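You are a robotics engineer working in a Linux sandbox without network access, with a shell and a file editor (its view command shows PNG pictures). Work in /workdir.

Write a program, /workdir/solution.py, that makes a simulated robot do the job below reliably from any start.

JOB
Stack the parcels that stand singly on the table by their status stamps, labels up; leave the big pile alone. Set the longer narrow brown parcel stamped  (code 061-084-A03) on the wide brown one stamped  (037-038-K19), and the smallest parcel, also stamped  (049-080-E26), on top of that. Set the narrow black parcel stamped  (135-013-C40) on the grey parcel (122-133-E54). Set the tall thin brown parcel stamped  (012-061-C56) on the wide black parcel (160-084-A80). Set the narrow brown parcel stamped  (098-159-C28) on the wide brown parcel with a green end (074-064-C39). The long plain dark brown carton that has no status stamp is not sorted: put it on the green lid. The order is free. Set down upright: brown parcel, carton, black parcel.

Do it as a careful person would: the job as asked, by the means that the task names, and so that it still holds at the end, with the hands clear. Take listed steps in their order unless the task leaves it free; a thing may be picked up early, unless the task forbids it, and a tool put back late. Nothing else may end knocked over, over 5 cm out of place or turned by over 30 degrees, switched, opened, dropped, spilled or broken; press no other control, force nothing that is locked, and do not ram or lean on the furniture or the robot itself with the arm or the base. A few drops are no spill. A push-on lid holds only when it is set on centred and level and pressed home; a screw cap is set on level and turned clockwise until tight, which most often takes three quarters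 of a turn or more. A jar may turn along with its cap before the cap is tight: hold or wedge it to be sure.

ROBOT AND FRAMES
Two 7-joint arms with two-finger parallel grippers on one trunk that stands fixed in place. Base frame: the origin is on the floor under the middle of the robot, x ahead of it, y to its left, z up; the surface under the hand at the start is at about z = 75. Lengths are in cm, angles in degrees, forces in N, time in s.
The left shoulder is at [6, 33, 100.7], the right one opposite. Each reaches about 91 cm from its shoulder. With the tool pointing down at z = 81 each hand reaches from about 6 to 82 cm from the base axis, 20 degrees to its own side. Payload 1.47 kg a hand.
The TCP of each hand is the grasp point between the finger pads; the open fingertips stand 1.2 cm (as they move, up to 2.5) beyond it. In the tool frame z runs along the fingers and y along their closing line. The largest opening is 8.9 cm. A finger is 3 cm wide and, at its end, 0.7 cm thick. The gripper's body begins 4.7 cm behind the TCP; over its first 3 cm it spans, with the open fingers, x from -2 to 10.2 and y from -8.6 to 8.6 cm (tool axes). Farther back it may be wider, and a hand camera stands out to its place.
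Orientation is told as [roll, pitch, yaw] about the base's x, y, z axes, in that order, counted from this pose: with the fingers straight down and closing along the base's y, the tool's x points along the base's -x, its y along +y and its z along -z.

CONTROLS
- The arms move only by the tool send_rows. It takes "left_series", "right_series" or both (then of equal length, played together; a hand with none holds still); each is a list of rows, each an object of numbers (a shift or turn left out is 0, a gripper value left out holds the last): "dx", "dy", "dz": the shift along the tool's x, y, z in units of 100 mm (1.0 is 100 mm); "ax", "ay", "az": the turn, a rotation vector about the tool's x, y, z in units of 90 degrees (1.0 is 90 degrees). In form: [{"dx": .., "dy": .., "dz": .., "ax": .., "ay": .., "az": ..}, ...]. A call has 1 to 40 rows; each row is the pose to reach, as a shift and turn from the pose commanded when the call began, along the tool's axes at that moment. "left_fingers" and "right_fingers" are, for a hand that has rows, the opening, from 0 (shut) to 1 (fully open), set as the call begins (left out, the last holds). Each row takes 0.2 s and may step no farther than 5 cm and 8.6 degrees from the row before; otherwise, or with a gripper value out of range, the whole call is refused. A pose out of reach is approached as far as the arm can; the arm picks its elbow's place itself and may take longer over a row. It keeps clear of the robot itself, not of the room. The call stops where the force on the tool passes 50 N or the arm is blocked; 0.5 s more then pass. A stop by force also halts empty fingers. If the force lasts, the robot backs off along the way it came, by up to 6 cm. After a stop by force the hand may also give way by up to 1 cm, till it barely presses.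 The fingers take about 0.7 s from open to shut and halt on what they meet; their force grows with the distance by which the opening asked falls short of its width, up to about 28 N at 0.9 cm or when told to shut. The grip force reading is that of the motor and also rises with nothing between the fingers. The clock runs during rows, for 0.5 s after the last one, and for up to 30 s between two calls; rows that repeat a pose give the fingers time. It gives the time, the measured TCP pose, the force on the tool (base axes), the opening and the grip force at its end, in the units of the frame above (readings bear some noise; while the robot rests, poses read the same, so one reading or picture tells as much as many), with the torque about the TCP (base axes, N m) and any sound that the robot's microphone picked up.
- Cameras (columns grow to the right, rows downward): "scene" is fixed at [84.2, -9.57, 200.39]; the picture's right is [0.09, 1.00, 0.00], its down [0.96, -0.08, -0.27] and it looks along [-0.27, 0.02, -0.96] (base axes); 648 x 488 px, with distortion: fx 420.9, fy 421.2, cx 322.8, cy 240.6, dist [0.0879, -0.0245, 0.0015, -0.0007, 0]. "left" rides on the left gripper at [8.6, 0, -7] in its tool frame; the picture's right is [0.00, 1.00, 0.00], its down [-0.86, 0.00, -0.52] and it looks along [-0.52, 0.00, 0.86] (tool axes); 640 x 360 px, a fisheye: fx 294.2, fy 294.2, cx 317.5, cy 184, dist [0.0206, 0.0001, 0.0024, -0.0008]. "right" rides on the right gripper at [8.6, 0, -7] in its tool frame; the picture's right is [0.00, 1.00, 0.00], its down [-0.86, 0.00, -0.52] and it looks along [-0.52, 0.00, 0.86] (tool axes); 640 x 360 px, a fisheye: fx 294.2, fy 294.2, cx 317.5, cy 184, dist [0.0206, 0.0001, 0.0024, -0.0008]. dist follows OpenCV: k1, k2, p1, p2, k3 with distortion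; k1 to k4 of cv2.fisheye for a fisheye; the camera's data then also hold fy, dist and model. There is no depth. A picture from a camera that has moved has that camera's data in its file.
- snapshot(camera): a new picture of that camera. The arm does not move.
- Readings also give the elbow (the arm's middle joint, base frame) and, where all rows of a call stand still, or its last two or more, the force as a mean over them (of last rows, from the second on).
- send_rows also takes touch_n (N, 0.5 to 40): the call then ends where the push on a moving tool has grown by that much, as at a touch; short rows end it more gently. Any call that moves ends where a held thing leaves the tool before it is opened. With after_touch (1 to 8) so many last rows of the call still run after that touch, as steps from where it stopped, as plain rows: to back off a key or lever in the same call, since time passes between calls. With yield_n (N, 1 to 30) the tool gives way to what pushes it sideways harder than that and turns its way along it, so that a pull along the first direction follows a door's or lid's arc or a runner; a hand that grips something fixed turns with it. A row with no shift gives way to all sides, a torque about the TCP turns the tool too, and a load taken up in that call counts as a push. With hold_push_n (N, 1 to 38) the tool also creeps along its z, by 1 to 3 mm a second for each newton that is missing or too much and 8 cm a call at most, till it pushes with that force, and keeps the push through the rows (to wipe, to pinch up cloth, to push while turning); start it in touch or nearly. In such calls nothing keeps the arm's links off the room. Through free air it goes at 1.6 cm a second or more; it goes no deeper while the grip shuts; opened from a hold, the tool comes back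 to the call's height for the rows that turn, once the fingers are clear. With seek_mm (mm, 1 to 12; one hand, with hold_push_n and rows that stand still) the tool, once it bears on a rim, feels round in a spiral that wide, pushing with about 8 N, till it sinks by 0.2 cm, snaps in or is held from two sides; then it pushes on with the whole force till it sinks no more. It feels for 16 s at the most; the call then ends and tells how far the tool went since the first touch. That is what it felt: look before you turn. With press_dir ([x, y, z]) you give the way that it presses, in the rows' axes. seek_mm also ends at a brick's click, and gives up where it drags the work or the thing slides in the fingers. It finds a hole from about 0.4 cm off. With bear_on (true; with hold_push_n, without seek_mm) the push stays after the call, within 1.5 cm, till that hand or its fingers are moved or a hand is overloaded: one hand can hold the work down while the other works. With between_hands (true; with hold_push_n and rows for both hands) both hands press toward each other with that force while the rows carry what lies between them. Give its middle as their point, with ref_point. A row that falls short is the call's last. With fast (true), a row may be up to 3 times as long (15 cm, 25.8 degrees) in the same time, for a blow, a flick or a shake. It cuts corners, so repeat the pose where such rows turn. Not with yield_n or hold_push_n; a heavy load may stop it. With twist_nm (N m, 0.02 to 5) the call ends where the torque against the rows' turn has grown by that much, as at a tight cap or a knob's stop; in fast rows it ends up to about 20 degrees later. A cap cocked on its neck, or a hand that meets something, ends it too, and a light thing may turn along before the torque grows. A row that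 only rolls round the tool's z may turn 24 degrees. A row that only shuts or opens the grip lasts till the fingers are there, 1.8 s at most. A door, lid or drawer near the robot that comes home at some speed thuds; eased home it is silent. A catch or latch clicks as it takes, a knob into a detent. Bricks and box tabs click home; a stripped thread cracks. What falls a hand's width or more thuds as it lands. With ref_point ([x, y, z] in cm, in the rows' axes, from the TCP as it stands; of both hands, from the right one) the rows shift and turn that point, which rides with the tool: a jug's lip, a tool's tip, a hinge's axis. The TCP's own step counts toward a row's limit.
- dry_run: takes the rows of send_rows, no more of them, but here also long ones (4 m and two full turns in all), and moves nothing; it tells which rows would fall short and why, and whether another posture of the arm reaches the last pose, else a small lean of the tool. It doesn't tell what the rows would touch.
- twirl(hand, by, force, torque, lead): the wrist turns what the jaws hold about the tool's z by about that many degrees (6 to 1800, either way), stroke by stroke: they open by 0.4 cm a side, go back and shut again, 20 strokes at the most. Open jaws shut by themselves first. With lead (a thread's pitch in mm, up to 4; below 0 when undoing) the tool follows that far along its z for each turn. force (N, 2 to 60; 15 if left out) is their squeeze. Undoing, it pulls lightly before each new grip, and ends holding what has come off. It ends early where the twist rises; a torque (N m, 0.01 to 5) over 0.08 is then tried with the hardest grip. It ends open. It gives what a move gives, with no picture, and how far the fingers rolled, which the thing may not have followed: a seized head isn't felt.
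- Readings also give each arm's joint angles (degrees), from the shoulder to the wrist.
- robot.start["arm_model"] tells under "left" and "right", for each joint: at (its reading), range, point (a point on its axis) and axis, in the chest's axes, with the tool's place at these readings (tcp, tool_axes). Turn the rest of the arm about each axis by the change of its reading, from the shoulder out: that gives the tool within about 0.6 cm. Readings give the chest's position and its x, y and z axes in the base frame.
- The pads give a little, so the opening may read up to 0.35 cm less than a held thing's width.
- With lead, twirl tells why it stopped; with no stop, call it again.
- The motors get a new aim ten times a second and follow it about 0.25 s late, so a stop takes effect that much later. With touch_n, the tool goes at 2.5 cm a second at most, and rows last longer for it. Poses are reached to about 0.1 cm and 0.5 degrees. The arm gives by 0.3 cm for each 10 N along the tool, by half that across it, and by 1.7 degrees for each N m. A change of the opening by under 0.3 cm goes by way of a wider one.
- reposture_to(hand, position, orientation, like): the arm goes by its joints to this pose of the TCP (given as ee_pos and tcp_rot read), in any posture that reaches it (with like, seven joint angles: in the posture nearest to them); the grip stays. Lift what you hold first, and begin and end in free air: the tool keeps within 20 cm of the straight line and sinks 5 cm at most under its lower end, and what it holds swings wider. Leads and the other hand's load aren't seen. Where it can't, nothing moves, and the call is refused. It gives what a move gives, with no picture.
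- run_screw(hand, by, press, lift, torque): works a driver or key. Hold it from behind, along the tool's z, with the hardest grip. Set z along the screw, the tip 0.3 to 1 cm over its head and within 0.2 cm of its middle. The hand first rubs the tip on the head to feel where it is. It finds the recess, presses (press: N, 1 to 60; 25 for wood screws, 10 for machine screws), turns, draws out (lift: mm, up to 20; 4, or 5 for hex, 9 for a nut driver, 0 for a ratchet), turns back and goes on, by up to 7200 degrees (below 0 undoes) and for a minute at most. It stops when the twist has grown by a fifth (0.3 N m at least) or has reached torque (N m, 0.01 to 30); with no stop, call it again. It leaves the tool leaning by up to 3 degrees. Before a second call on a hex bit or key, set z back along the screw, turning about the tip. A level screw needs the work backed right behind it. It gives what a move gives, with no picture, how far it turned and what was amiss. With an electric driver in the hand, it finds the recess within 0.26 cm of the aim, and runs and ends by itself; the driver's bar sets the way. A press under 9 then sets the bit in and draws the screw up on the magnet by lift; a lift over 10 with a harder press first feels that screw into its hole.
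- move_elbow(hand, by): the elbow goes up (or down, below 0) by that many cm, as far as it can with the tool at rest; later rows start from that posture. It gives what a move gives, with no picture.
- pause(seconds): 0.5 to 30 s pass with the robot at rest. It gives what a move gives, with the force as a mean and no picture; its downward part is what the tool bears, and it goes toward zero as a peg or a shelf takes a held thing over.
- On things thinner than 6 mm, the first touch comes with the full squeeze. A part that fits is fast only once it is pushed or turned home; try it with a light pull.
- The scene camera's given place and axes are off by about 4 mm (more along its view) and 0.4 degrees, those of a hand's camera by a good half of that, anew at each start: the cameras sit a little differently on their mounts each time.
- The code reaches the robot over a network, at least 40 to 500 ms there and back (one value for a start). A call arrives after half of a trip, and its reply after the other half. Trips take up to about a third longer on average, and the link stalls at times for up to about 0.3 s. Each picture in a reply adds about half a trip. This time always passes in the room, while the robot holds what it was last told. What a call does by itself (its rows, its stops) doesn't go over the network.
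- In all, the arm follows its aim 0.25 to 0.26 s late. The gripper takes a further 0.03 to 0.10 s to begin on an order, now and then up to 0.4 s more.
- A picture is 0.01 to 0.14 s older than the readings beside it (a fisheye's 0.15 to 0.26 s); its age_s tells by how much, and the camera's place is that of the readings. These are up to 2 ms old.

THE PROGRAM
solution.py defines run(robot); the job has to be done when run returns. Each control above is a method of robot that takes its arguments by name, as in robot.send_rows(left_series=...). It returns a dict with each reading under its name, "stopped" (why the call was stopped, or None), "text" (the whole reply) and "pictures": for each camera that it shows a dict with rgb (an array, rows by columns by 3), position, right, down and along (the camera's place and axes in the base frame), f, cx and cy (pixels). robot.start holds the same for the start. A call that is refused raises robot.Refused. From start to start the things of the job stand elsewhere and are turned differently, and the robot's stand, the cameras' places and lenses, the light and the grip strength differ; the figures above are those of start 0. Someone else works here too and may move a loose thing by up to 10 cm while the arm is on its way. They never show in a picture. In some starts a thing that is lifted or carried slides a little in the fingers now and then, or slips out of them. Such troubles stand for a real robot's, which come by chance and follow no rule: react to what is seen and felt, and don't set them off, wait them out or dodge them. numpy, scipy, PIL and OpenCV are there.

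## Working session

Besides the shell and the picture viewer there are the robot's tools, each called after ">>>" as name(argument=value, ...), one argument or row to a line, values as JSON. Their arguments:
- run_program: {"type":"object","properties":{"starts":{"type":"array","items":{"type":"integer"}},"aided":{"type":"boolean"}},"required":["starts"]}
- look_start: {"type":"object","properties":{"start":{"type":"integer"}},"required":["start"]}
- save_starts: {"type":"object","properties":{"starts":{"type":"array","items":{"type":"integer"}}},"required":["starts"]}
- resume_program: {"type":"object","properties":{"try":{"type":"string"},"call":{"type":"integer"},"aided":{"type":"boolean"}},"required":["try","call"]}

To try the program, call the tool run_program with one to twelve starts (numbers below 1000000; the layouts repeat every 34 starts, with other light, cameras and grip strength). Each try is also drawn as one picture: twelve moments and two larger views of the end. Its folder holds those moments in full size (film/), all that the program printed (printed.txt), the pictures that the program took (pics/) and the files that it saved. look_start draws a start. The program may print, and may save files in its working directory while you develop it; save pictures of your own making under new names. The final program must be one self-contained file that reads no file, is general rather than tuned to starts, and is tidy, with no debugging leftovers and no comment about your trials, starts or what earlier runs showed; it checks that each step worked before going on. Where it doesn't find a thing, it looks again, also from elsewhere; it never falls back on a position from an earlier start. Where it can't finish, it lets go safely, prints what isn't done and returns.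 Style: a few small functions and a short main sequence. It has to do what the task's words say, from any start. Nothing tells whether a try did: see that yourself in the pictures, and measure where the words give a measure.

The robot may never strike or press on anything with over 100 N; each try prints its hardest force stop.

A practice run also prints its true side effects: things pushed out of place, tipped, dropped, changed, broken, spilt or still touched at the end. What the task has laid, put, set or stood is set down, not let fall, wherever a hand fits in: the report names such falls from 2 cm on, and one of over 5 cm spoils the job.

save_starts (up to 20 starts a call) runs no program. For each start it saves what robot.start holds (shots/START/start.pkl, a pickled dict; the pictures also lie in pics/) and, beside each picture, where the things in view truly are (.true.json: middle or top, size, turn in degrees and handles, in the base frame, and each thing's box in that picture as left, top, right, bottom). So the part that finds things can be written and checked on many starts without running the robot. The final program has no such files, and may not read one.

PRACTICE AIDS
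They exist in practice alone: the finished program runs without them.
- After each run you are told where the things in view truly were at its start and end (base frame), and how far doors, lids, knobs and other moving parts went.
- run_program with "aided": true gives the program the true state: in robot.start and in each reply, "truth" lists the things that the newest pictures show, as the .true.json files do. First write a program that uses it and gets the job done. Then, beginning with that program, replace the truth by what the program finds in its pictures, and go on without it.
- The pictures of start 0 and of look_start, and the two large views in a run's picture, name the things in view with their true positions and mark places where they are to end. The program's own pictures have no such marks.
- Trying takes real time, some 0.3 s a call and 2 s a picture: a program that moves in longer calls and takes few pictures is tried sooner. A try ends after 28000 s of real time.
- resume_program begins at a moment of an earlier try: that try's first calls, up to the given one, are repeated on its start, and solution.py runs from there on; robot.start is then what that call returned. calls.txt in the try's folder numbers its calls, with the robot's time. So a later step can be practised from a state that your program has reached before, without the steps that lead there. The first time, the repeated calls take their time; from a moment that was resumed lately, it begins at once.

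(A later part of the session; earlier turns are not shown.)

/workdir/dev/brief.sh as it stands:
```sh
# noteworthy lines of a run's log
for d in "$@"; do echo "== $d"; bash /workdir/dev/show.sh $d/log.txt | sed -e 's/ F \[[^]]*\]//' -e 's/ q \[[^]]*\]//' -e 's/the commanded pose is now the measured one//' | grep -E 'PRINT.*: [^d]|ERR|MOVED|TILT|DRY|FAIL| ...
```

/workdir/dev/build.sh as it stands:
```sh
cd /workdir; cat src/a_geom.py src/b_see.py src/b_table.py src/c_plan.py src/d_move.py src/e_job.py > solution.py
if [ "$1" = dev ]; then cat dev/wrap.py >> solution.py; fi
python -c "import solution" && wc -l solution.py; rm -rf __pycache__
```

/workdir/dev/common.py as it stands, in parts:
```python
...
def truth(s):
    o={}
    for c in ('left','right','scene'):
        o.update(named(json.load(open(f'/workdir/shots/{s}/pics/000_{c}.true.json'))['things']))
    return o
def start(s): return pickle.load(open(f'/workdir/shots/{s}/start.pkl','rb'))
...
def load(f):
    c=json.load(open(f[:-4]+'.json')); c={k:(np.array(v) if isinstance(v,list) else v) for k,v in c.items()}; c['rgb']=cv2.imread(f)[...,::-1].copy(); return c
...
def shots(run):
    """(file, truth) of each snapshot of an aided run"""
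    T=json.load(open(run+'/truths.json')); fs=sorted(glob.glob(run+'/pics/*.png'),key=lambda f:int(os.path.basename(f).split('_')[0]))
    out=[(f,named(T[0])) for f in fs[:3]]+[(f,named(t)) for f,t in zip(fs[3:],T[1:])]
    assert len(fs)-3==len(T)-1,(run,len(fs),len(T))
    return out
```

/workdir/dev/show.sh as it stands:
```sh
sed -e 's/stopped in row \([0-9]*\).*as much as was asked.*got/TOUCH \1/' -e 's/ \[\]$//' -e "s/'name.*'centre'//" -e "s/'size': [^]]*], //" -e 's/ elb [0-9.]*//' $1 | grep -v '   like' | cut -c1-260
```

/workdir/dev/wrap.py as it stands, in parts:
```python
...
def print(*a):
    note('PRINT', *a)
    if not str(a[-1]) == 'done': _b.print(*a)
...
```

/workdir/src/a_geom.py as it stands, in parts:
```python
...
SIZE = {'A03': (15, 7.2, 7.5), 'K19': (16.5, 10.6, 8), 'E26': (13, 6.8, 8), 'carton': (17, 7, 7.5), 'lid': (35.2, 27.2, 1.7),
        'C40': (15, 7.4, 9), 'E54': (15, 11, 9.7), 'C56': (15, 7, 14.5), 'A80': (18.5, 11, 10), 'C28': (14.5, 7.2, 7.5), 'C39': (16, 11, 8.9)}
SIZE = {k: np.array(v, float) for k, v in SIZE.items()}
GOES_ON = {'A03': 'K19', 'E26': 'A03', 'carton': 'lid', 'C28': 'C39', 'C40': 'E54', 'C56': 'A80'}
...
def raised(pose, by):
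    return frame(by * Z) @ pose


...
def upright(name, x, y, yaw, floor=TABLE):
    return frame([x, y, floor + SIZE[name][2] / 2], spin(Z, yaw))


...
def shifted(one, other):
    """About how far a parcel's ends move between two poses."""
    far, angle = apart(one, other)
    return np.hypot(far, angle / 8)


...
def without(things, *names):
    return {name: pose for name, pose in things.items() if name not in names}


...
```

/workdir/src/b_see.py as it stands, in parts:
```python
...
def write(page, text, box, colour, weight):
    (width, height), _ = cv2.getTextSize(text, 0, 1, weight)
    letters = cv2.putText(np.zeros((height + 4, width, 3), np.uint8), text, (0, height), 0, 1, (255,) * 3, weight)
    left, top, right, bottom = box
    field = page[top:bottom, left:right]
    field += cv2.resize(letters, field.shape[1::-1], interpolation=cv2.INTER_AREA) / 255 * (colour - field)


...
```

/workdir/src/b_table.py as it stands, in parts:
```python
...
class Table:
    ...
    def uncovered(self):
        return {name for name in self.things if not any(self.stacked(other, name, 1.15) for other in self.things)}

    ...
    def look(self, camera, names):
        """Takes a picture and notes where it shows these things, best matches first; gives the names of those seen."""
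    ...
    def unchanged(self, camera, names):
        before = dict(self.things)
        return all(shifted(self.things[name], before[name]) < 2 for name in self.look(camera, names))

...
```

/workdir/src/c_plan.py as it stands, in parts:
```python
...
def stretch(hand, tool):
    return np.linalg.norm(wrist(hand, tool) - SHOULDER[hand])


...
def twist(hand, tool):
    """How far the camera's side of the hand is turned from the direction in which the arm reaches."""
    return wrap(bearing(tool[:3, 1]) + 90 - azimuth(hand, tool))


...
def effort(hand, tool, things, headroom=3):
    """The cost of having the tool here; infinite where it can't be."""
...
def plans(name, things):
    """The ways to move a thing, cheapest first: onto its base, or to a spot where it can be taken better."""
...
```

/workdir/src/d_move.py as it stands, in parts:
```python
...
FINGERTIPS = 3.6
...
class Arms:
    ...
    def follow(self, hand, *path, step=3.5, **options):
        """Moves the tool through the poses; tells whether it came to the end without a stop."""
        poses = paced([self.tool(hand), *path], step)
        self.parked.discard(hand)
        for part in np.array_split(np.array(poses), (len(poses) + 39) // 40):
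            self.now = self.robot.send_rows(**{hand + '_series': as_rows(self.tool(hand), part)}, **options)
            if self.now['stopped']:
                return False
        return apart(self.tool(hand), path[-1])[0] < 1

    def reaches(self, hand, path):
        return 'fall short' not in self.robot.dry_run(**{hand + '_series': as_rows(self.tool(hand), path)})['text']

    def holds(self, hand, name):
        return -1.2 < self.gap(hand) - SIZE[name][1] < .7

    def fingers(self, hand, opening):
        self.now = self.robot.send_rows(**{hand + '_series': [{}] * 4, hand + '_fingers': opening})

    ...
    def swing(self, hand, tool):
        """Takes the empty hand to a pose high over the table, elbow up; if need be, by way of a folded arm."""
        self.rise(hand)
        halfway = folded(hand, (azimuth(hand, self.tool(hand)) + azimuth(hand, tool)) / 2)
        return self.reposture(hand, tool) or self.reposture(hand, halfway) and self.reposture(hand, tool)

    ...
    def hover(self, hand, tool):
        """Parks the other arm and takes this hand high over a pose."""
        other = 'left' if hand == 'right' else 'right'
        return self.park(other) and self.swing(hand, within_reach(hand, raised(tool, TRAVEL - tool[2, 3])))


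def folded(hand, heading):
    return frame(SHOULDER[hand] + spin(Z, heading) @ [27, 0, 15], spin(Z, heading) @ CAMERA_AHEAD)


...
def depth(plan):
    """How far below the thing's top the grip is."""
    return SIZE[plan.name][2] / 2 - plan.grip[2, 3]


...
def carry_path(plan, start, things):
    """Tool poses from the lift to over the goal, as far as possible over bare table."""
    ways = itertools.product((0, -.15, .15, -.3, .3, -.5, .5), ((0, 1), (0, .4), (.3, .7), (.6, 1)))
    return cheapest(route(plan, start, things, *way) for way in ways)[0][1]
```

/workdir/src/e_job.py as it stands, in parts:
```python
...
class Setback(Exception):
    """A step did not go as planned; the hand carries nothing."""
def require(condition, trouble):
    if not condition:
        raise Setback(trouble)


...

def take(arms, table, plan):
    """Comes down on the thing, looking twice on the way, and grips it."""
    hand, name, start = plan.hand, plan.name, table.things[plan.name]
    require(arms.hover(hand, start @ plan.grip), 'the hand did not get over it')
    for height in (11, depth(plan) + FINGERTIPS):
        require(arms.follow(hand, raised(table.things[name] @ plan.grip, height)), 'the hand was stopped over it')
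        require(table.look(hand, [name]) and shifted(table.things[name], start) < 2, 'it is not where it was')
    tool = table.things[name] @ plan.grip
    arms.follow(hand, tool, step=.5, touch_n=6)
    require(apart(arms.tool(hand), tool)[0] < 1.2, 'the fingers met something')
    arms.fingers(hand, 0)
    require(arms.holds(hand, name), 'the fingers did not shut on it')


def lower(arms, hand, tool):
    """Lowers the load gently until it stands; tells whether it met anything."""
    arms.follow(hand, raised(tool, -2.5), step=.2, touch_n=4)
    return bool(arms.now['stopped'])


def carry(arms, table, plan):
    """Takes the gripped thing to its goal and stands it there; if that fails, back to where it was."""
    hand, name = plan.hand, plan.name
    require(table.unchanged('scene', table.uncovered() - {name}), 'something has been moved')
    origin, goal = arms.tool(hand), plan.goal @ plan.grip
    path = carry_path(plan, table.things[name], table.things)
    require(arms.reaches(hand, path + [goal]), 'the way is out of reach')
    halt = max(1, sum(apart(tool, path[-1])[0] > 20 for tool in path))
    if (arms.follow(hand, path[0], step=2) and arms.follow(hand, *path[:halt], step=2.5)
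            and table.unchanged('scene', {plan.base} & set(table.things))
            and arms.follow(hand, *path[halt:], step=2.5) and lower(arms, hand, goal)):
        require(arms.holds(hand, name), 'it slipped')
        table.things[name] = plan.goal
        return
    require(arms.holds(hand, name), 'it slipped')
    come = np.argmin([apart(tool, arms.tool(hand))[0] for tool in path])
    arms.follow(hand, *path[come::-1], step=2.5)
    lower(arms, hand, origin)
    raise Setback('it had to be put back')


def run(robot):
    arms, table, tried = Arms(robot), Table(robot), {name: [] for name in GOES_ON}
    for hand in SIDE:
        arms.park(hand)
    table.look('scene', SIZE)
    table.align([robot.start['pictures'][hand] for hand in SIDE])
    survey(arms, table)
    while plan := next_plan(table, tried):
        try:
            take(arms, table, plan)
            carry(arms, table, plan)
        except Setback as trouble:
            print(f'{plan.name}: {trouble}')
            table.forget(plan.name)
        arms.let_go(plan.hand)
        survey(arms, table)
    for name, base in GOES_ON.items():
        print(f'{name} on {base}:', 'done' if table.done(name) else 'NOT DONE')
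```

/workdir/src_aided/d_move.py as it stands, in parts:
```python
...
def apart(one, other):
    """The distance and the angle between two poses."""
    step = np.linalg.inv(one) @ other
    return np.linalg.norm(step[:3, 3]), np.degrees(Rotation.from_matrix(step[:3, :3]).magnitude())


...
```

>>> run_program(
  starts=[79,85,103,104,105,106,107,108,109,110,111,112],
  aided=true,
)

```text
start 79: the program ran to its end; ended at 406 s after 170 calls; force stops 0; side effects: none; picture: runs/013_start79/film.png
truly, at the start (base frame, cm): parcel middle [64.8, -13.3, 78.7], turned 175.0 degrees; parcel middle [88.6, -2.0, 79.0], turned -90.0 degrees; parcel middle [41.6, 11.7, 79.0], turned 109.0 degrees; small carton middle [42.7, -51.5, 78.7], turned 0.0 degrees; storage bin lid middle [93.9, -36.0, 75.8], turned -176.0 degrees; parcel middle [49.8, -24.4, 79.5], turned 0.0 degrees; parcel middle [51.8, -39.4, 79.8], turned 0.0 degrees; parcel middle [34.9, -8.5, 82.2], turned -138.0 degrees; parcel middle [69.6, 1.0, 80.0], turned 0.0 degrees; parcel middle [39.5, 29.6, 78.7], turned -129.0 degrees; parcel middle [68.9, 20.0, 79.4], turned -174.0 degrees
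truly, at the end (base frame, cm): parcel middle [88.5, -1.7, 86.7], turned -150.0 degrees; parcel middle [88.6, -2.0, 79.0], turned -90.0 degrees; parcel middle [88.8, -1.6, 94.5], turned -149.0 degrees; small carton middle [90.9, -35.5, 80.4], turned -2.0 degrees; storage bin lid middle [93.9, -36.0, 75.8], turned -176.0 degrees; parcel middle [52.2, -39.5, 89.2], turned 0.0 degrees; parcel middle [51.8, -39.4, 79.8], turned 0.0 degrees; parcel middle [69.5, 0.9, 92.2], turned 0.0 degrees; parcel middle [69.6, 1.0, 80.0], turned 0.0 degrees; parcel middle [68.8, 19.9, 87.6], turned -173.0 degrees; parcel middle [68.9, 20.0, 79.4], turned -174.0 degrees
E26: it slipped

start 85: the program ran to its end; ended at 271 s after 117 calls; force stops 0; side effects: none; picture: runs/013_start85/film.png
truly, at the start (base frame, cm): parcel middle [57.0, -18.6, 78.7], turned 0.0 degrees; parcel middle [79.0, -2.6, 79.0], turned -90.0 degrees; parcel middle [34.5, 11.7, 79.0], turned -8.0 degrees; small carton middle [27.8, -39.6, 78.7], turned -53.0 degrees; storage bin lid middle [90.3, -33.6, 75.8], turned 14.0 degrees; parcel middle [27.7, -22.9, 79.5], turned 171.0 degrees; parcel middle [55.9, -45.2, 79.8], turned -171.0 degrees; parcel middle [41.5, -7.0, 82.2], turned 61.0 degrees; parcel middle [60.0, 0.4, 80.0], turned 0.0 degrees; parcel middle [47.6, 25.6, 78.7], turned -119.0 degrees; parcel middle [65.9, 22.6, 79.4], turned 52.0 degrees
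truly, at the end (base frame, cm): parcel middle [79.1, -2.5, 86.7], turned 43.0 degrees; parcel middle [79.0, -2.6, 79.0], turned -90.0 degrees; parcel middle [79.2, -2.5, 94.5], turned 44.0 degrees; small carton middle [87.8, -33.5, 80.4], turned 170.0 degrees; storage bin lid middle [90.3, -33.6, 75.8], turned 14.0 degrees; parcel middle [56.3, -44.9, 89.2], turned -171.0 degrees; parcel middle [55.9, -45.2, 79.8], turned -171.0 degrees; parcel middle [60.2, 0.2, 92.2], turned 0.0 degrees; parcel middle [60.0, 0.4, 80.0], turned 0.0 degrees; parcel middle [65.8, 22.6, 87.6], turned -128.0 degrees; parcel middle [65.9, 22.6, 79.4], turned 52.0 degrees

start 103: the program crashed; ended at 144 s after 58 calls; force stops 0; side effects: brown packet is still touched; picture: runs/013_start103/film.png
truly, at the start (base frame, cm): parcel middle [55.1, -19.8, 78.7], turned 51.0 degrees; parcel middle [79.0, -3.1, 79.0], turned -90.0 degrees; parcel middle [41.6, 12.0, 79.0], turned 32.0 degrees; small carton middle [35.2, -47.5, 78.7], turned 102.0 degrees; storage bin lid middle [96.1, -46.5, 75.8], turned -42.0 degrees; parcel middle [36.6, -21.6, 79.5], turned 171.0 degrees; parcel middle [53.9, -48.4, 79.8], turned -159.0 degrees; parcel middle [30.0, -5.4, 82.2], turned 32.0 degrees; parcel middle [60.0, -0.1, 80.0], turned 0.0 degrees; parcel middle [27.7, 22.9, 78.7], turned 93.0 degrees; parcel middle [62.3, 16.7, 79.4], turned 167.0 degrees
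truly, at the end (base frame, cm): parcel middle [78.4, -2.9, 86.7], turned 52.0 degrees; parcel middle [79.0, -3.1, 79.0], turned -90.0 degrees; parcel middle [76.5, -3.3, 94.5], turned 53.0 degrees; small carton middle [79.5, -35.5, 85.8], turned -7.0 degrees; storage bin lid middle [96.1, -46.5, 75.8], turned -42.0 degrees; parcel middle [36.6, -21.6, 79.5], turned 171.0 degrees; parcel middle [53.9, -48.4, 79.8], turned -159.0 degrees; parcel middle [30.0, -5.4, 82.2], turned 32.0 degrees; parcel middle [60.0, -0.1, 80.0], turned 0.0 degrees; parcel middle [27.7, 22.9, 78.7], turned 93.0 degrees; parcel middle [62.3, 16.7, 79.4], turned 167.0 degrees; parcel middle [60.1, 62.2, 114.4], turned -97.0 degrees
Traceback (most recent call last):
  File "solution.py", line 906, in run
    try: _run(_Robot(robot))
         ~~~~^^^^^^^^^^^^^^^
  File "solution.py", line 836, in run
    carry(arms, table, plan)
    ~~~~~^^^^^^^^^^^^^^^^^^^
  File "solution.py", line 822, in carry
    lower(arms, hand, origin)
    ~~~~~^^^^^^^^^^^^^^^^^^^^
  File "solution.py", line 801, in lower
    arms.follow(hand, raised(tool, -2.5), step=.2, touch_n=4)
    ~~~~~~~~~~~^^^^^^^^^^^^^^^^^^^^^^^^^^^^^^^^^^^^^^^^^^^^^^
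  File "solution.py", line 875, in _f
    ok = _follow(s, hand, *path, **k); _log('follow', s, hand, path[-1]); return ok
  File "solution.py", line 637, in follow
    self.now = self.robot.send_rows(**{hand + '_series': as_rows(self.tool(hand), part)}, **options)
               ~~~~~~~~~~~~~~~~~~~~^^^^^^^^^^^^^^^^^^^^^^^^^^^^^^^^^^^^^^^^^^^^^^^^^^^^^^^^^^^^^^^^^
Refused: row 1 steps farther than a row can; nothing moved

start 104: the program ran to its end; ended at 281 s after 126 calls; force stops 0; side effects: none; picture: runs/013_start104/film.png
truly, at the start (base frame, cm): parcel middle [48.3, -13.0, 78.7], turned 0.0 degrees; parcel middle [76.2, 2.5, 79.0], turned 71.0 degrees; parcel middle [26.5, 15.3, 79.0], turned -169.0 degrees; small carton middle [40.0, -46.1, 78.7], turned -162.0 degrees; storage bin lid middle [78.0, -28.9, 75.8], turned 81.0 degrees; parcel middle [30.9, -23.7, 79.5], turned 114.0 degrees; parcel middle [49.2, -26.0, 79.8], turned 179.0 degrees; parcel middle [28.3, -3.4, 82.2], turned 59.0 degrees; parcel middle [57.8, 8.3, 80.0], turned -88.0 degrees; parcel middle [34.7, 31.6, 78.7], turned -123.0 degrees; parcel middle [53.3, 30.0, 79.4], turned -116.0 degrees
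truly, at the end (base frame, cm): parcel middle [76.3, 2.4, 86.7], turned -24.0 degrees; parcel middle [76.2, 2.5, 79.0], turned 71.0 degrees; parcel middle [76.5, 2.5, 94.5], turned -25.0 degrees; small carton middle [78.1, -28.9, 80.4], turned 170.0 degrees; storage bin lid middle [78.0, -28.9, 75.8], turned 81.0 degrees; parcel middle [49.0, -25.9, 89.2], turned 179.0 degrees; parcel middle [49.2, -26.0, 79.8], turned 179.0 degrees; parcel middle [57.8, 8.8, 92.2], turned 92.0 degrees; parcel middle [57.8, 8.3, 80.0], turned -88.0 degrees; parcel middle [53.5, 29.8, 87.6], turned -116.0 degrees; parcel middle [53.3, 30.0, 79.4], turned -116.0 degrees
A03: it is not where it was

start 105: the program ran to its end; ended at 289 s after 118 calls; force stops 0; side effects: none; picture: runs/013_start105/film.png
truly, at the start (base frame, cm): parcel middle [55.4, -14.3, 78.7], turned -46.0 degrees; parcel middle [83.9, -0.3, 79.0], turned -158.0 degrees; parcel middle [37.3, 12.5, 79.0], turned 134.0 degrees; small carton middle [30.6, -41.1, 78.7], turned -113.0 degrees; storage bin lid middle [91.4, -34.7, 75.8], turned 13.0 degrees; parcel middle [30.3, -19.9, 79.5], turned -172.0 degrees; parcel middle [58.5, -44.0, 79.8], turned 125.0 degrees; parcel middle [36.4, -4.2, 82.2], turned 9.0 degrees; parcel middle [61.3, 5.2, 80.0], turned -165.0 degrees; parcel middle [38.6, 35.7, 78.7], turned 33.0 degrees; parcel middle [60.0, 22.0, 79.4], turned 0.0 degrees
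truly, at the end (base frame, cm): parcel middle [83.6, -0.5, 86.7], turned -158.0 degrees; parcel middle [83.9, -0.3, 79.0], turned -158.0 degrees; parcel middle [83.4, -0.8, 94.5], turned -158.0 degrees; small carton middle [91.1, -34.8, 80.4], turned -1.0 degrees; storage bin lid middle [91.4, -34.7, 75.8], turned 13.0 degrees; parcel middle [58.2, -43.8, 89.2], turned 124.0 degrees; parcel middle [58.5, -44.0, 79.8], turned 125.0 degrees; parcel middle [61.1, 5.1, 92.2], turned 15.0 degrees; parcel middle [61.3, 5.2, 80.0], turned -165.0 degrees; parcel middle [59.8, 22.1, 87.6], turned 0.0 degrees; parcel middle [60.0, 22.0, 79.4], turned 0.0 degrees

start 106: the program ran to its end; ended at 268 s after 118 calls; force stops 0; side effects: none; picture: runs/013_start106/film.png
truly, at the start (base frame, cm): parcel middle [49.3, -18.0, 78.7], turned 0.0 degrees; parcel middle [77.9, -4.0, 79.0], turned 173.0 degrees; parcel middle [31.4, 15.5, 79.0], turned -139.0 degrees; small carton middle [31.2, -55.3, 78.7], turned -175.0 degrees; storage bin lid middle [79.3, -43.4, 75.8], turned -84.0 degrees; parcel middle [30.1, -24.8, 79.5], turned 58.0 degrees; parcel middle [49.3, -33.7, 79.8], turned 82.0 degrees; parcel middle [28.2, -6.2, 82.2], turned 169.0 degrees; parcel middle [51.4, 2.5, 80.0], turned -108.0 degrees; parcel middle [33.0, 33.0, 78.7], turned 4.0 degrees; parcel middle [52.3, 22.0, 79.4], turned 0.0 degrees
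truly, at the end (base frame, cm): parcel middle [77.9, -3.9, 86.7], turned 174.0 degrees; parcel middle [77.9, -4.0, 79.0], turned 173.0 degrees; parcel middle [77.0, -4.0, 94.5], turned 174.0 degrees; small carton middle [79.1, -43.3, 80.4], turned -172.0 degrees; storage bin lid middle [79.3, -43.4, 75.8], turned -84.0 degrees; parcel middle [49.0, -34.0, 89.2], turned 82.0 degrees; parcel middle [49.3, -33.7, 79.8], turned 82.0 degrees; parcel middle [50.9, 2.4, 92.2], turned -107.0 degrees; parcel middle [51.4, 2.5, 80.0], turned -108.0 degrees; parcel middle [51.7, 22.2, 87.6], turned 1.0 degrees; parcel middle [52.3, 22.0, 79.4], turned 0.0 degrees

start 107: the program ran to its end; ended at 449 s after 197 calls; force stops 0; side effects: none; picture: runs/013_start107/film.png
truly, at the start (base frame, cm): parcel middle [64.8, -3.0, 78.7], turned 0.0 degrees; parcel middle [88.7, 14.1, 79.0], turned 150.0 degrees; parcel middle [36.4, 24.8, 79.0], turned -11.0 degrees; small carton middle [39.9, -36.6, 78.7], turned -18.0 degrees; storage bin lid middle [92.2, -21.0, 75.8], turned -6.0 degrees; parcel middle [38.7, -5.6, 79.5], turned 148.0 degrees; parcel middle [64.5, -18.0, 79.8], turned 137.0 degrees; parcel middle [48.5, 10.1, 82.2], turned -22.0 degrees; parcel middle [67.8, 16.0, 80.0], turned 0.0 degrees; parcel middle [43.9, 38.0, 78.7], turned -91.0 degrees; parcel middle [67.3, 31.7, 79.4], turned -11.0 degrees
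truly, at the end (base frame, cm): parcel middle [88.9, 13.6, 86.7], turned -30.0 degrees; parcel middle [88.7, 14.1, 79.0], turned 150.0 degrees; parcel middle [88.9, 13.1, 94.5], turned -29.0 degrees; small carton middle [89.2, -22.1, 80.4], turned 8.0 degrees; storage bin lid middle [92.2, -21.0, 75.8], turned -6.0 degrees; parcel middle [64.6, -18.6, 89.2], turned 137.0 degrees; parcel middle [64.5, -18.0, 79.8], turned 137.0 degrees; parcel middle [67.4, 15.4, 92.2], turned 0.0 degrees; parcel middle [67.8, 16.0, 80.0], turned 0.0 degrees; parcel middle [67.0, 31.6, 87.6], turned 170.0 degrees; parcel middle [67.3, 31.7, 79.4], turned -11.0 degrees
A03: it is not where it was
C56: it slipped

start 108: the program ran to its end; ended at 371 s after 138 calls; force stops 0; side effects: none; picture: runs/013_start108/film.png
truly, at the start (base frame, cm): parcel middle [47.6, -13.0, 78.7], turned 0.0 degrees; parcel middle [75.7, 6.2, 79.0], turned 125.0 degrees; parcel middle [29.4, 16.4, 79.0], turned -11.0 degrees; small carton middle [43.3, -46.2, 78.7], turned 162.0 degrees; storage bin lid middle [87.6, -33.7, 75.8], turned 174.0 degrees; parcel middle [31.9, -25.0, 79.5], turned 90.0 degrees; parcel middle [47.6, -33.0, 79.8], turned 0.0 degrees; parcel middle [25.9, 1.4, 82.2], turned -68.0 degrees; parcel middle [49.3, 9.0, 80.0], turned 129.0 degrees; parcel middle [29.7, 29.8, 78.7], turned -27.0 degrees; parcel middle [50.6, 27.0, 79.4], turned 0.0 degrees
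truly, at the end (base frame, cm): parcel middle [76.0, 5.9, 86.7], turned -54.0 degrees; parcel middle [75.7, 6.2, 79.0], turned 126.0 degrees; parcel middle [76.0, 5.7, 94.5], turned 126.0 degrees; small carton middle [88.0, -33.6, 80.4], turned -170.0 degrees; storage bin lid middle [87.6, -33.7, 75.8], turned 174.0 degrees; parcel middle [47.7, -33.4, 89.2], turned 0.0 degrees; parcel middle [47.6, -33.0, 79.8], turned 0.0 degrees; parcel middle [49.5, 8.6, 92.2], turned -52.0 degrees; parcel middle [49.3, 9.0, 80.0], turned 129.0 degrees; parcel middle [50.7, 26.9, 87.6], turned -180.0 degrees; parcel middle [50.6, 27.0, 79.4], turned 0.0 degrees

start 109: the program ran to its end; ended at 334 s after 127 calls; force stops 0; side effects: none; picture: runs/013_start109/film.png
truly, at the start (base frame, cm): parcel middle [54.1, -20.3, 78.7], turned 82.0 degrees; parcel middle [79.3, -1.9, 79.0], turned -92.0 degrees; parcel middle [35.3, 5.2, 79.0], turned 99.0 degrees; small carton middle [41.5, -43.1, 78.7], turned -94.0 degrees; storage bin lid middle [85.6, -36.2, 75.8], turned -96.0 degrees; parcel middle [42.0, -23.8, 79.5], turned -72.0 degrees; parcel middle [55.4, -42.9, 79.8], turned 111.0 degrees; parcel middle [28.7, -12.3, 82.2], turned 78.0 degrees; parcel middle [59.0, -0.2, 80.0], turned -36.0 degrees; parcel middle [33.3, 29.5, 78.7], turned -143.0 degrees; parcel middle [57.8, 25.7, 79.4], turned 77.0 degrees
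truly, at the end (base frame, cm): parcel middle [78.6, -1.9, 86.7], turned 144.0 degrees; parcel middle [79.3, -1.9, 79.0], turned -92.0 degrees; parcel middle [77.8, -1.9, 94.5], turned 144.0 degrees; small carton middle [84.8, -35.9, 80.4], turned 174.0 degrees; storage bin lid middle [85.6, -36.2, 75.8], turned -96.0 degrees; parcel middle [55.0, -42.8, 89.2], turned -71.0 degrees; parcel middle [55.4, -42.9, 79.8], turned 111.0 degrees; parcel middle [58.4, -0.2, 92.2], turned 144.0 degrees; parcel middle [59.0, -0.2, 80.0], turned -36.0 degrees; parcel middle [57.5, 24.9, 87.6], turned -104.0 degrees; parcel middle [57.8, 25.7, 79.4], turned 77.0 degrees
A03: it is not where it was

start 110: the program ran to its end; ended at 322 s after 127 calls; force stops 0; side effects: none; picture: runs/013_start110/film.png
truly, at the start (base frame, cm): parcel middle [53.4, -18.0, 78.7], turned 0.0 degrees; parcel middle [77.2, -4.2, 79.0], turned 125.0 degrees; parcel middle [40.1, 18.1, 79.0], turned -6.0 degrees; small carton middle [37.3, -47.2, 78.7], turned -116.0 degrees; storage bin lid middle [89.1, -44.0, 75.8], turned 69.0 degrees; parcel middle [37.9, -25.0, 79.5], turned 78.0 degrees; parcel middle [54.3, -32.9, 79.8], turned -70.0 degrees; parcel middle [34.9, -6.5, 82.2], turned 61.0 degrees; parcel middle [58.1, 1.4, 80.0], turned -75.0 degrees; parcel middle [38.4, 30.1, 78.7], turned -164.0 degrees; parcel middle [68.3, 25.2, 79.4], turned -72.0 degrees
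truly, at the end (base frame, cm): parcel middle [77.2, -3.9, 86.7], turned -47.0 degrees; parcel middle [77.2, -4.2, 79.0], turned 125.0 degrees; parcel middle [76.3, -2.8, 94.5], turned 134.0 degrees; small carton middle [86.6, -42.9, 80.4], turned 159.0 degrees; storage bin lid middle [89.1, -44.0, 75.8], turned 69.0 degrees; parcel middle [54.4, -32.5, 89.2], turned -69.0 degrees; parcel middle [54.3, -32.9, 79.8], turned -70.0 degrees; parcel middle [57.6, 1.2, 92.2], turned 105.0 degrees; parcel middle [58.1, 1.4, 80.0], turned -75.0 degrees; parcel middle [67.7, 25.5, 87.6], turned 109.0 degrees; parcel middle [68.3, 25.2, 79.4], turned -72.0 degrees
C28: it is not where it was

start 111: the program ran to its end; ended at 309 s after 137 calls; force stops 0; side effects: none; picture: runs/013_start111/film.png
truly, at the start (base frame, cm): parcel middle [57.0, -25.7, 78.7], turned 0.0 degrees; parcel middle [87.0, -10.5, 79.0], turned -11.0 degrees; parcel middle [42.8, 1.5, 79.0], turned 19.0 degrees; small carton middle [35.9, -56.2, 78.7], turned 71.0 degrees; storage bin lid middle [97.3, -57.1, 75.8], turned -70.0 degrees; parcel middle [37.9, -35.0, 79.5], turned -74.0 degrees; parcel middle [54.6, -41.4, 79.8], turned 56.0 degrees; parcel middle [33.9, -19.4, 82.2], turned 14.0 degrees; parcel middle [65.6, -4.7, 80.0], turned -156.0 degrees; parcel middle [38.1, 18.2, 78.7], turned 109.0 degrees; parcel middle [63.0, 12.1, 79.4], turned 171.0 degrees
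truly, at the end (base frame, cm): parcel middle [86.6, -10.8, 86.7], turned -11.0 degrees; parcel middle [87.0, -10.5, 79.0], turned -11.0 degrees; parcel middle [86.5, -11.2, 94.5], turned -11.0 degrees; small carton middle [90.9, -55.6, 80.4], turned -15.0 degrees; storage bin lid middle [97.3, -57.1, 75.8], turned -70.0 degrees; parcel middle [54.3, -41.7, 89.2], turned 55.0 degrees; parcel middle [54.6, -41.4, 79.8], turned 56.0 degrees; parcel middle [65.5, -4.8, 92.2], turned 24.0 degrees; parcel middle [65.6, -4.7, 80.0], turned -155.0 degrees; parcel middle [62.9, 11.9, 87.6], turned 171.0 degrees; parcel middle [63.0, 12.1, 79.4], turned 171.0 degrees; parcel middle [58.5, 54.6, 114.4], turned -120.0 degrees; parcel middle [60.9, 53.9, 105.4], turned -86.0 degrees

start 112: the program ran to its end; ended at 278 s after 119 calls; force stops 0; side effects: none; picture: runs/013_start112/film.png
truly, at the start (base frame, cm): parcel middle [54.0, -2.0, 78.7], turned 13.0 degrees; parcel middle [81.9, 7.9, 79.0], turned -140.0 degrees; parcel middle [33.6, 19.0, 79.0], turned -154.0 degrees; small carton middle [41.7, -26.2, 78.7], turned -87.0 degrees; storage bin lid middle [85.7, -28.3, 75.8], turned 108.0 degrees; parcel middle [32.9, -12.0, 79.5], turned 0.0 degrees; parcel middle [53.7, -19.4, 79.8], turned -95.0 degrees; parcel middle [34.9, 3.2, 82.2], turned -68.0 degrees; parcel middle [55.9, 11.0, 80.0], turned 0.0 degrees; parcel middle [35.7, 38.7, 78.7], turned -73.0 degrees; parcel middle [63.5, 26.7, 79.4], turned 83.0 degrees
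truly, at the end (base frame, cm): parcel middle [81.1, 8.0, 86.7], turned -9.0 degrees; parcel middle [81.9, 7.9, 79.0], turned -140.0 degrees; parcel middle [81.1, 7.8, 94.5], turned -9.0 degrees; small carton middle [85.3, -28.6, 80.4], turned -161.0 degrees; storage bin lid middle [85.7, -28.3, 75.8], turned 108.0 degrees; parcel middle [53.7, -19.8, 89.2], turned -95.0 degrees; parcel middle [53.7, -19.4, 79.8], turned -95.0 degrees; parcel middle [56.0, 10.6, 92.2], turned 0.0 degrees; parcel middle [55.9, 11.0, 80.0], turned 0.0 degrees; parcel middle [63.3, 25.8, 87.6], turned -96.0 degrees; parcel middle [63.5, 26.7, 79.4], turned 83.0 degrees
```

```bash
cd /workdir && bash dev/show.sh runs/013_start103/log.txt | cut -c1-260 | grep -A22 'PLAN carton' | head -50; tail -8 runs/013_start103/calls.txt; bash dev/brief.sh runs/013_* | grep -v 'ERR.*ERR.*ERR'
```

```text
PLAN carton lid right cost 8.7 lean 40 [-3.  0.  2.] from [ 35.1 -47.6  78.8] to [ 92.8 -46.   80.4]
swing t117 r [35.72, -50.54, 111.99] err 0.04 0.2 F [0.4, 0.3, -0.8] gap 8.88 q [-53, 1, 6, 94, 22, 119, -144] 
follow t120 r [35.66, -50.44, 91.75] err 0.12 0.4 F [0.3, 0.6, 0.7] gap 8.83 q [-50, 6, 6, 120, 20, 89, -154] 
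  look right 0.1s carton:80/0.1
follow t122 r [35.83, -50.48, 86.11] err 0.04 0.1 F [-0.2, 0.6, -0.3] gap 8.91 q [-55, 12, 11, 124, 19, 80, -155] 
  look right 0.4s carton:75/0.1
follow t125 r [35.87, -50.44, 80.86] err 0.07 0.2 F [-0.1, -0.5, 0.5] gap 8.91 q [-54, 18, 11, 125, 19, 72, -157] 
fingers t127 r [35.86, -50.46, 80.91] err 0.00 0.0 F [-0.1, -0.8, 0.0] gap 6.85 q [-54, 18, 11, 125, 19, 72, -157] 
  look scene 0.6s A80:90/0.7 C28:91/0.6 C39:90/0.7 C40:92/0.5 C56:92/0.6 E26:93/0.6 E54:91/0.4 lid:96/0.3
follow t131 r [35.8, -50.44, 91.88] err 0.13 0.1 F [0.2, 0.2, -2.2] gap 6.85 q [-55, 6, 10, 120, 20, 89, -153] 
follow t139 r [72.13, -31.92, 88.01] err 0.10 0.2 F [0.1, 0.0, -2.0] gap 6.85 q [-171, -39, 176, 79, 162, -24, -151] 
  look scene 0.3s lid:95/0.3
follow t141 r [77.08, -34.88, 88.08] err 16.64 0.5 F [-0.2, -1.0, -2.2] gap 6.85 q [-176, -52, 176, 56, 172, -33, -164] 
follow t142 r [77.26, -35.01, 88.05] err 44.37 111.6 F [0.4, 1.5, -1.3] gap 6.85 q [-176, -52, 176, 55, 172, -33, -164] 
Traceback (most recent call last):
  File "solution.py", line 906, in run
    try: _run(_Robot(robot))
         ~~~~^^^^^^^^^^^^^^^
  File "solution.py", line 836, in run
    carry(arms, table, plan)
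    ~~~~~^^^^^^^^^^^^^^^^^^^
  File "solution.py", line 822, in carry
    lower(arms, hand, origin)
50 127.6 s snapshot
51 129.1 s dry_run
52 131.4 s send_rows
53 138.9 s send_rows
54 139.1 s snapshot
55 141.0 s send_rows
56 141.9 s send_rows
57 144.0 s send_rows
== runs/013_start103
Traceback (most recent call last):
== runs/013_start104
  look left 0.4s A03:89(MOVED 5.1)/1.1
PRINT A03: it is not where it was
== runs/013_start105
== runs/013_start106
  look scene 1.2s A03:96(MOVED 1.6)/0.4 A80:96(MOVED 1.6)/0.6 C28:94(MOVED 1.6)/0.8 C39:89(MOVED 1.6)/0.7 C40:91(MOVED 1.6)/0.4 C56:93(MOVED 1.6)/0.5 E26:92(MOVED 1.6)/0.6 E54:93(MOVED 1.6)/0.3 K19:94
== runs/013_start107
  look right 0.2s A03:87(MOVED 7.2)/0.2
PRINT A03: it is not where it was
follow t401 l [48.84, 10.15, 103.27] err 0.19 0.3 gap 0.0 stopped in row 11 (left hand): the held thing left the tool;  ['heard: thud']
PRINT C56: it slipped
== runs/013_start108
== runs/013_start109
PRINT A03: it is not where it was
== runs/013_start110
PRINT C28: it is not where it was
== runs/013_start111
== runs/013_start112
== runs/013_start79
  look scene 18.6s C39:89/0.9 E54:92/1.1 carton:62/2.0!ERR 
  look scene 1.3s C39:89/0.2 E54:92/0.2 carton:62/1.7!ERR 
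  look scene 1.7s C40:75/0.1 K19:94/0.2 carton:47/1.8!ERR 
  look scene 1.0s C39:89/0.2 E54:92/0.2 carton:62/1.7!ERR 
  look scene 1.1s C39:89/0.2 E54:92/0.2 carton:62/1.7!ERR 
  look scene 1.0s C39:89/0.2 carton:61/1.7!ERR 
  look scene 0.9s C39:89/0.2 E54:92/0.2 carton:63/1.7!ERR 
  look scene 1.1s C39:89/0.2 carton:60/1.8!ERR 
follow t180 r [41.89, 10.13, 92.18] err 4.92 0.3 gap 0.0 stopped in row 9 (right hand): the held thing left the tool; 
PRINT E26: it slipped
  look scene 3.6s C39:89/0.2 E54:92/0.2 carton:62/1.7!ERR 
  look scene 1.2s C39:89/0.2 carton:60/1.8!ERR 
  look scene 1.2s C40:93/0.1 carton:61/1.7!ERR 
  look right 0.1s carton:84(MOVED 1.8)/0.2
== runs/013_start85
```

```bash
cd /workdir && cat > dev/tw.py <<'E'
import sys,time; sys.path.insert(0,'dev'); sys.path.insert(0,'.')
import common
exec(''.join(open('src/'+f).read() for f in('a_geom.py','c_plan.py','d_move.py')))
for s in range(20):
    things={n:upright(n,*t['centre'][:2],t['yaw']+(90 if n=='lid' else 0)) for n,t in common.truth(s).items()}
    for n in GOES_ON:
        for _ in range(3):
            p=plans(n,things)[0]; path=carry_path(p,things[n],things)
            t=np.unwrap([twist(p.hand,q) for q in path],period=360)
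            if abs(t).max()>140: print(s,n,p.hand,np.round(t[::2]).astype(int))
            things[n]=p.goal
            if p.base: break
E
python dev/tw.py
```

```text
0 carton right [-162 -155 -145 -133 -119 -103  -86  -67  -47  -26   -6]
1 carton right [147 117  80  32 -18 -18 -16 -12  -8  -4   0]
4 A03 right [-15  20  58 101 151 151 151 150 149 147 146]
6 E26 left [-162 -144 -127 -112  -98  -85  -74  -64  -55  -47  -39]
10 E26 left [-142 -137 -129 -118 -105  -90  -72  -53  -31   -9   12]
14 E26 left [142 138 132 122 110  95  79  60  41  20   0]
16 E26 left [-154 -118  -75  -25   26   25   22   18   12    6    0]
16 carton right [-150 -147 -140 -131 -119 -105  -88  -70  -50  -29   -8]
17 carton right [157 139 120 102  84  66  49  33  18   3 -12]
19 E26 left [-141 -120 -100  -81  -63  -46  -32  -19   -7    4   14]
```

```bash
cd /workdir && cat > dev/tw2.py <<'E'
import sys,time; sys.path.insert(0,'dev'); sys.path.insert(0,'.')
import common
exec(''.join(open('src/'+f).read() for f in('a_geom.py','c_plan.py','d_move.py')))
f,t=[x for x in common.shots('runs/013_start103') if 'scene' in x[0]][-2]
things={n:upright(n,*v['centre'][:2],v['yaw']+(90 if n=='lid' else 0),v['centre'][2]-SIZE[n][2]/2) for n,v in t.items()}
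for p in plans('carton',things)[:3]:
    path=carry_path(p,things['carton'],things)
    print(round(p.cost,1),np.round(p.grip[:3,3],1),np.round(np.unwrap([twist(p.hand,q) for q in path],period=360)[::2]).astype(int))
    print(np.round([q[:3,3] for q in path[::4]]).tolist(),np.round([stretch(p.hand,q) for q in path[::2]]))
E
python dev/tw2.py; python - <<'E'
import pickle,numpy as np
s=pickle.load(open('/workdir/shots/0/start.pkl','rb'))
m=s['arm_model']['right']; print(m if not isinstance(m,dict) else {k:(v if k!='joints' else [(j['range']) for j in v]) for k,v in m.items()})
E
cat dev/kin.py | head -60
```

```text
8.4 [-1.5  0.   2.4] [148 118  81  32 -18 -18 -16 -12  -8  -4   0]
[[36.0, -49.0, 92.0], [46.0, -38.0, 96.0], [56.0, -30.0, 87.0], [68.0, -30.0, 87.0], [80.0, -36.0, 88.0], [92.0, -46.0, 88.0]] [43. 36. 28. 23. 28. 34. 39. 45. 51. 57. 64.]
8.6 [-3.  0.  2.] [148 117  80  32 -18 -18 -16 -12  -8  -4   0]
[[36.0, -50.0, 92.0], [44.0, -39.0, 96.0], [55.0, -30.0, 86.0], [67.0, -30.0, 86.0], [78.0, -36.0, 88.0], [90.0, -46.0, 88.0]] [43. 37. 28. 24. 28. 34. 39. 45. 51. 57. 63.]
9.0 [-3.   0.   2.4] [148 117  80  32 -18 -18 -16 -12  -8  -4   0]
[[36.0, -50.0, 92.0], [44.0, -39.0, 96.0], [55.0, -30.0, 87.0], [67.0, -30.0, 87.0], [78.0, -36.0, 88.0], [90.0, -46.0, 88.0]] [43. 37. 29. 24. 28. 34. 39. 45. 51. 57. 63.]
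{'at': [63.87, -32.23, -24.57, 116.16, -12.85, 93.58, -138.08], 'range': [[-175.0, 175.0], [-116.0, 118.0], [-175.0, 175.0], [-3.0, 181.0], [-175.0, 175.0], [-95.0, 178.0], [-175.0, 175.0]], 'point': [[6.0, -33.0, 0.0], [6.0, -33.0, 0.0], [-0.88, -47.03, 24.79], [2.86, -44.36, 27.33], [29.09, -23.12, 37.01], [29.09, -23.12, 37.01], [34.75, -18.05, 27.31]], 'axis': [[0.0, 0.0, 1.0], [-0.8978, 0.4404, 0.0], [-0.2348, -0.4788, 0.8459], [-0.6617, 0.7163, 0.2217], [0.7427, 0.6668, 0.0623], [-0.668, 0.7441, -0.0003], [0.0002, -0.0003, -1.0]], 'slides': [False, False, False, False, False, False, False], 'tcp': [34.75, -18.05, 12.33], 'tool_axes': [[-1.0, 0.0001, -0.0002], [0.0001, 1.0, -0.0003], [0.0002, -0.0003, -1.0]]}
import numpy as np, cv2
from scipy.spatial.transform import Rotation as Rot
def spin(axis,deg): return cv2.Rodrigues(np.radians(deg)*np.asarray(axis,float))[0]
def frame(p,R=np.eye(3)):
    T=np.eye(4); T[:3,:3]=R; T[:3,3]=p; return T
DOWN=np.diag([-1.,1,-1])
class Arm:
    def __init__(s,st,hand):
        m=st['arm_model'][hand]; c=np.array(st['chest position'])
        s.at=np.array(m['at']); s.rng=np.array(m['range']); s.pt=np.array(m['point'])+c; s.ax=np.array(m['axis'])
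        s.T=frame(np.array(m['tcp'])+c,np.array(m['tool_axes']).T)
    def fk(s,q):
        R=np.eye(3); t=np.zeros(3); P=[];A=[]
        for p,a,d in zip(s.pt,s.ax,q-s.at):
            P.append(R@p+t); A.append(R@a); S=spin(a,d); t=t+R@(p-S@p); R=R@S
        return frame(t,R)@s.T,np.array(P),np.array(A)
    def ik(s,T,q,n=60):
        q=np.array(q,float)
        for i in range(n):
            F,P,A=s.fk(q)
            e=np.r_[T[:3,3]-F[:3,3],20*cv2.Rodrigues(T[:3,:3]@F[:3,:3].T)[0].ravel()]
            if np.linalg.norm(e)<.05: return q
            J=np.vstack([np.cross(A,F[:3,3]-P).T,20*A.T])
            d=np.degrees(J.T@np.linalg.solve(J@J.T+2*np.eye(6),e))
            q=np.clip(q+d*min(1,20/abs(d).max()),s.rng[:,0]+2,s.rng[:,1]-2)
        return None
```

```bash
cd /workdir && python - <<'E'
p='src/d_move.py'; s=open(p).read()
s=s.replace("""            if self.now['stopped']:
                return False
        return apart(self.tool(hand), path[-1])[0] < 1
""","""            if self.now['stopped'] or shifted(self.tool(hand), part[-1]) > 1:
                return False
        return True
""")
s=s.replace("""

def folded(hand, heading):""","""
    def bring(self, hand, path):
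        \"\"\"Takes a load along a path; if the joints run out on the way, to its end by a new posture.\"\"\"
        if self.follow(hand, *path, step=2.5):
            return True
        return not self.now['stopped'] and self.hover(hand, path[-1]) and self.follow(hand, path[-1], step=2.5)

    def lower(self, hand, tool):
        \"\"\"Lowers a load gently until it stands; tells whether it met anything.\"\"\"
        self.follow(hand, raised(tool, -2.5), step=.2, touch_n=4)
        return bool(self.now['stopped'])


def folded(hand, heading):""")
s=s.replace('"""Takes the empty hand to a pose high','"""Takes the hand to a pose high')
open(p,'w').write(s)
p='src/e_job.py'; s=open(p).read()
a=s.index('def take('); b=s.index('def run(')
s=s[:a]+'''def take(arms, table, plan):
    """Comes down on the thing, looking twice on the way, and grips it."""
    hand, name = plan.hand, plan.name
    tool = planned = table.things[name] @ plan.grip
    require(arms.hover(hand, tool), 'the hand did not get over it')
    for height in (11, depth(plan) + FINGERTIPS):
        require(arms.follow(hand, raised(tool, height)), 'the hand was stopped over it')
        require(table.look(hand, [name]), 'it is not where it was')
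        tool = table.things[name] @ plan.grip
        require(shifted(tool, planned) < 3.5 and effort(hand, tool, without(table.things, name)) < np.inf, 'it has been moved')
    arms.follow(hand, raised(tool, height), tool, step=.5, touch_n=6)
    require(apart(arms.tool(hand), tool)[0] < 1.2, 'the fingers met something')
    arms.fingers(hand, 0)
    require(arms.holds(hand, name), 'the fingers did not shut on it')


def deliver(arms, table, plan, path):
    """Lifts the load, looks once more at its base on the way, and stands it there; tells whether it did."""
    halt = max(1, sum(apart(tool, path[-1])[0] > 20 for tool in path))
    return (arms.follow(plan.hand, path[0], step=2) and arms.bring(plan.hand, path[:halt])
            and table.unchanged('scene', {plan.base} & set(table.things))
            and arms.bring(plan.hand, path[halt:]) and arms.lower(plan.hand, plan.goal @ plan.grip))


def put_back(arms, hand, path, origin):
    """Stands the load where it came from or, failing that, on what is under it."""
    come = np.argmin([apart(tool, arms.tool(hand))[0] for tool in path])
    if not arms.bring(hand, path[max(come - 1, 0)::-1]):
        origin = raised(arms.tool(hand), (origin - arms.tool(hand))[2, 3])
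    arms.lower(hand, origin)


def carry(arms, table, plan):
    """Takes the gripped thing to its goal; if that fails, back to where it was."""
    hand, name, origin = plan.hand, plan.name, arms.tool(plan.hand)
    require(table.unchanged('scene', table.uncovered() - {name}), 'something else has been moved')
    path = carry_path(plan, table.things[name], table.things)
    require(arms.reaches(hand, path + [plan.goal @ plan.grip]), 'the way is out of reach')
    delivered = deliver(arms, table, plan, path)
    require(arms.holds(hand, name), 'it slipped')
    if not delivered:
        put_back(arms, hand, path, origin)
        raise Setback('it had to be put back')
    table.things[name] = plan.goal


'''+s[b:]
open(p,'w').write(s)
E
bash dev/build.sh dev
```

```text
925 solution.py
```

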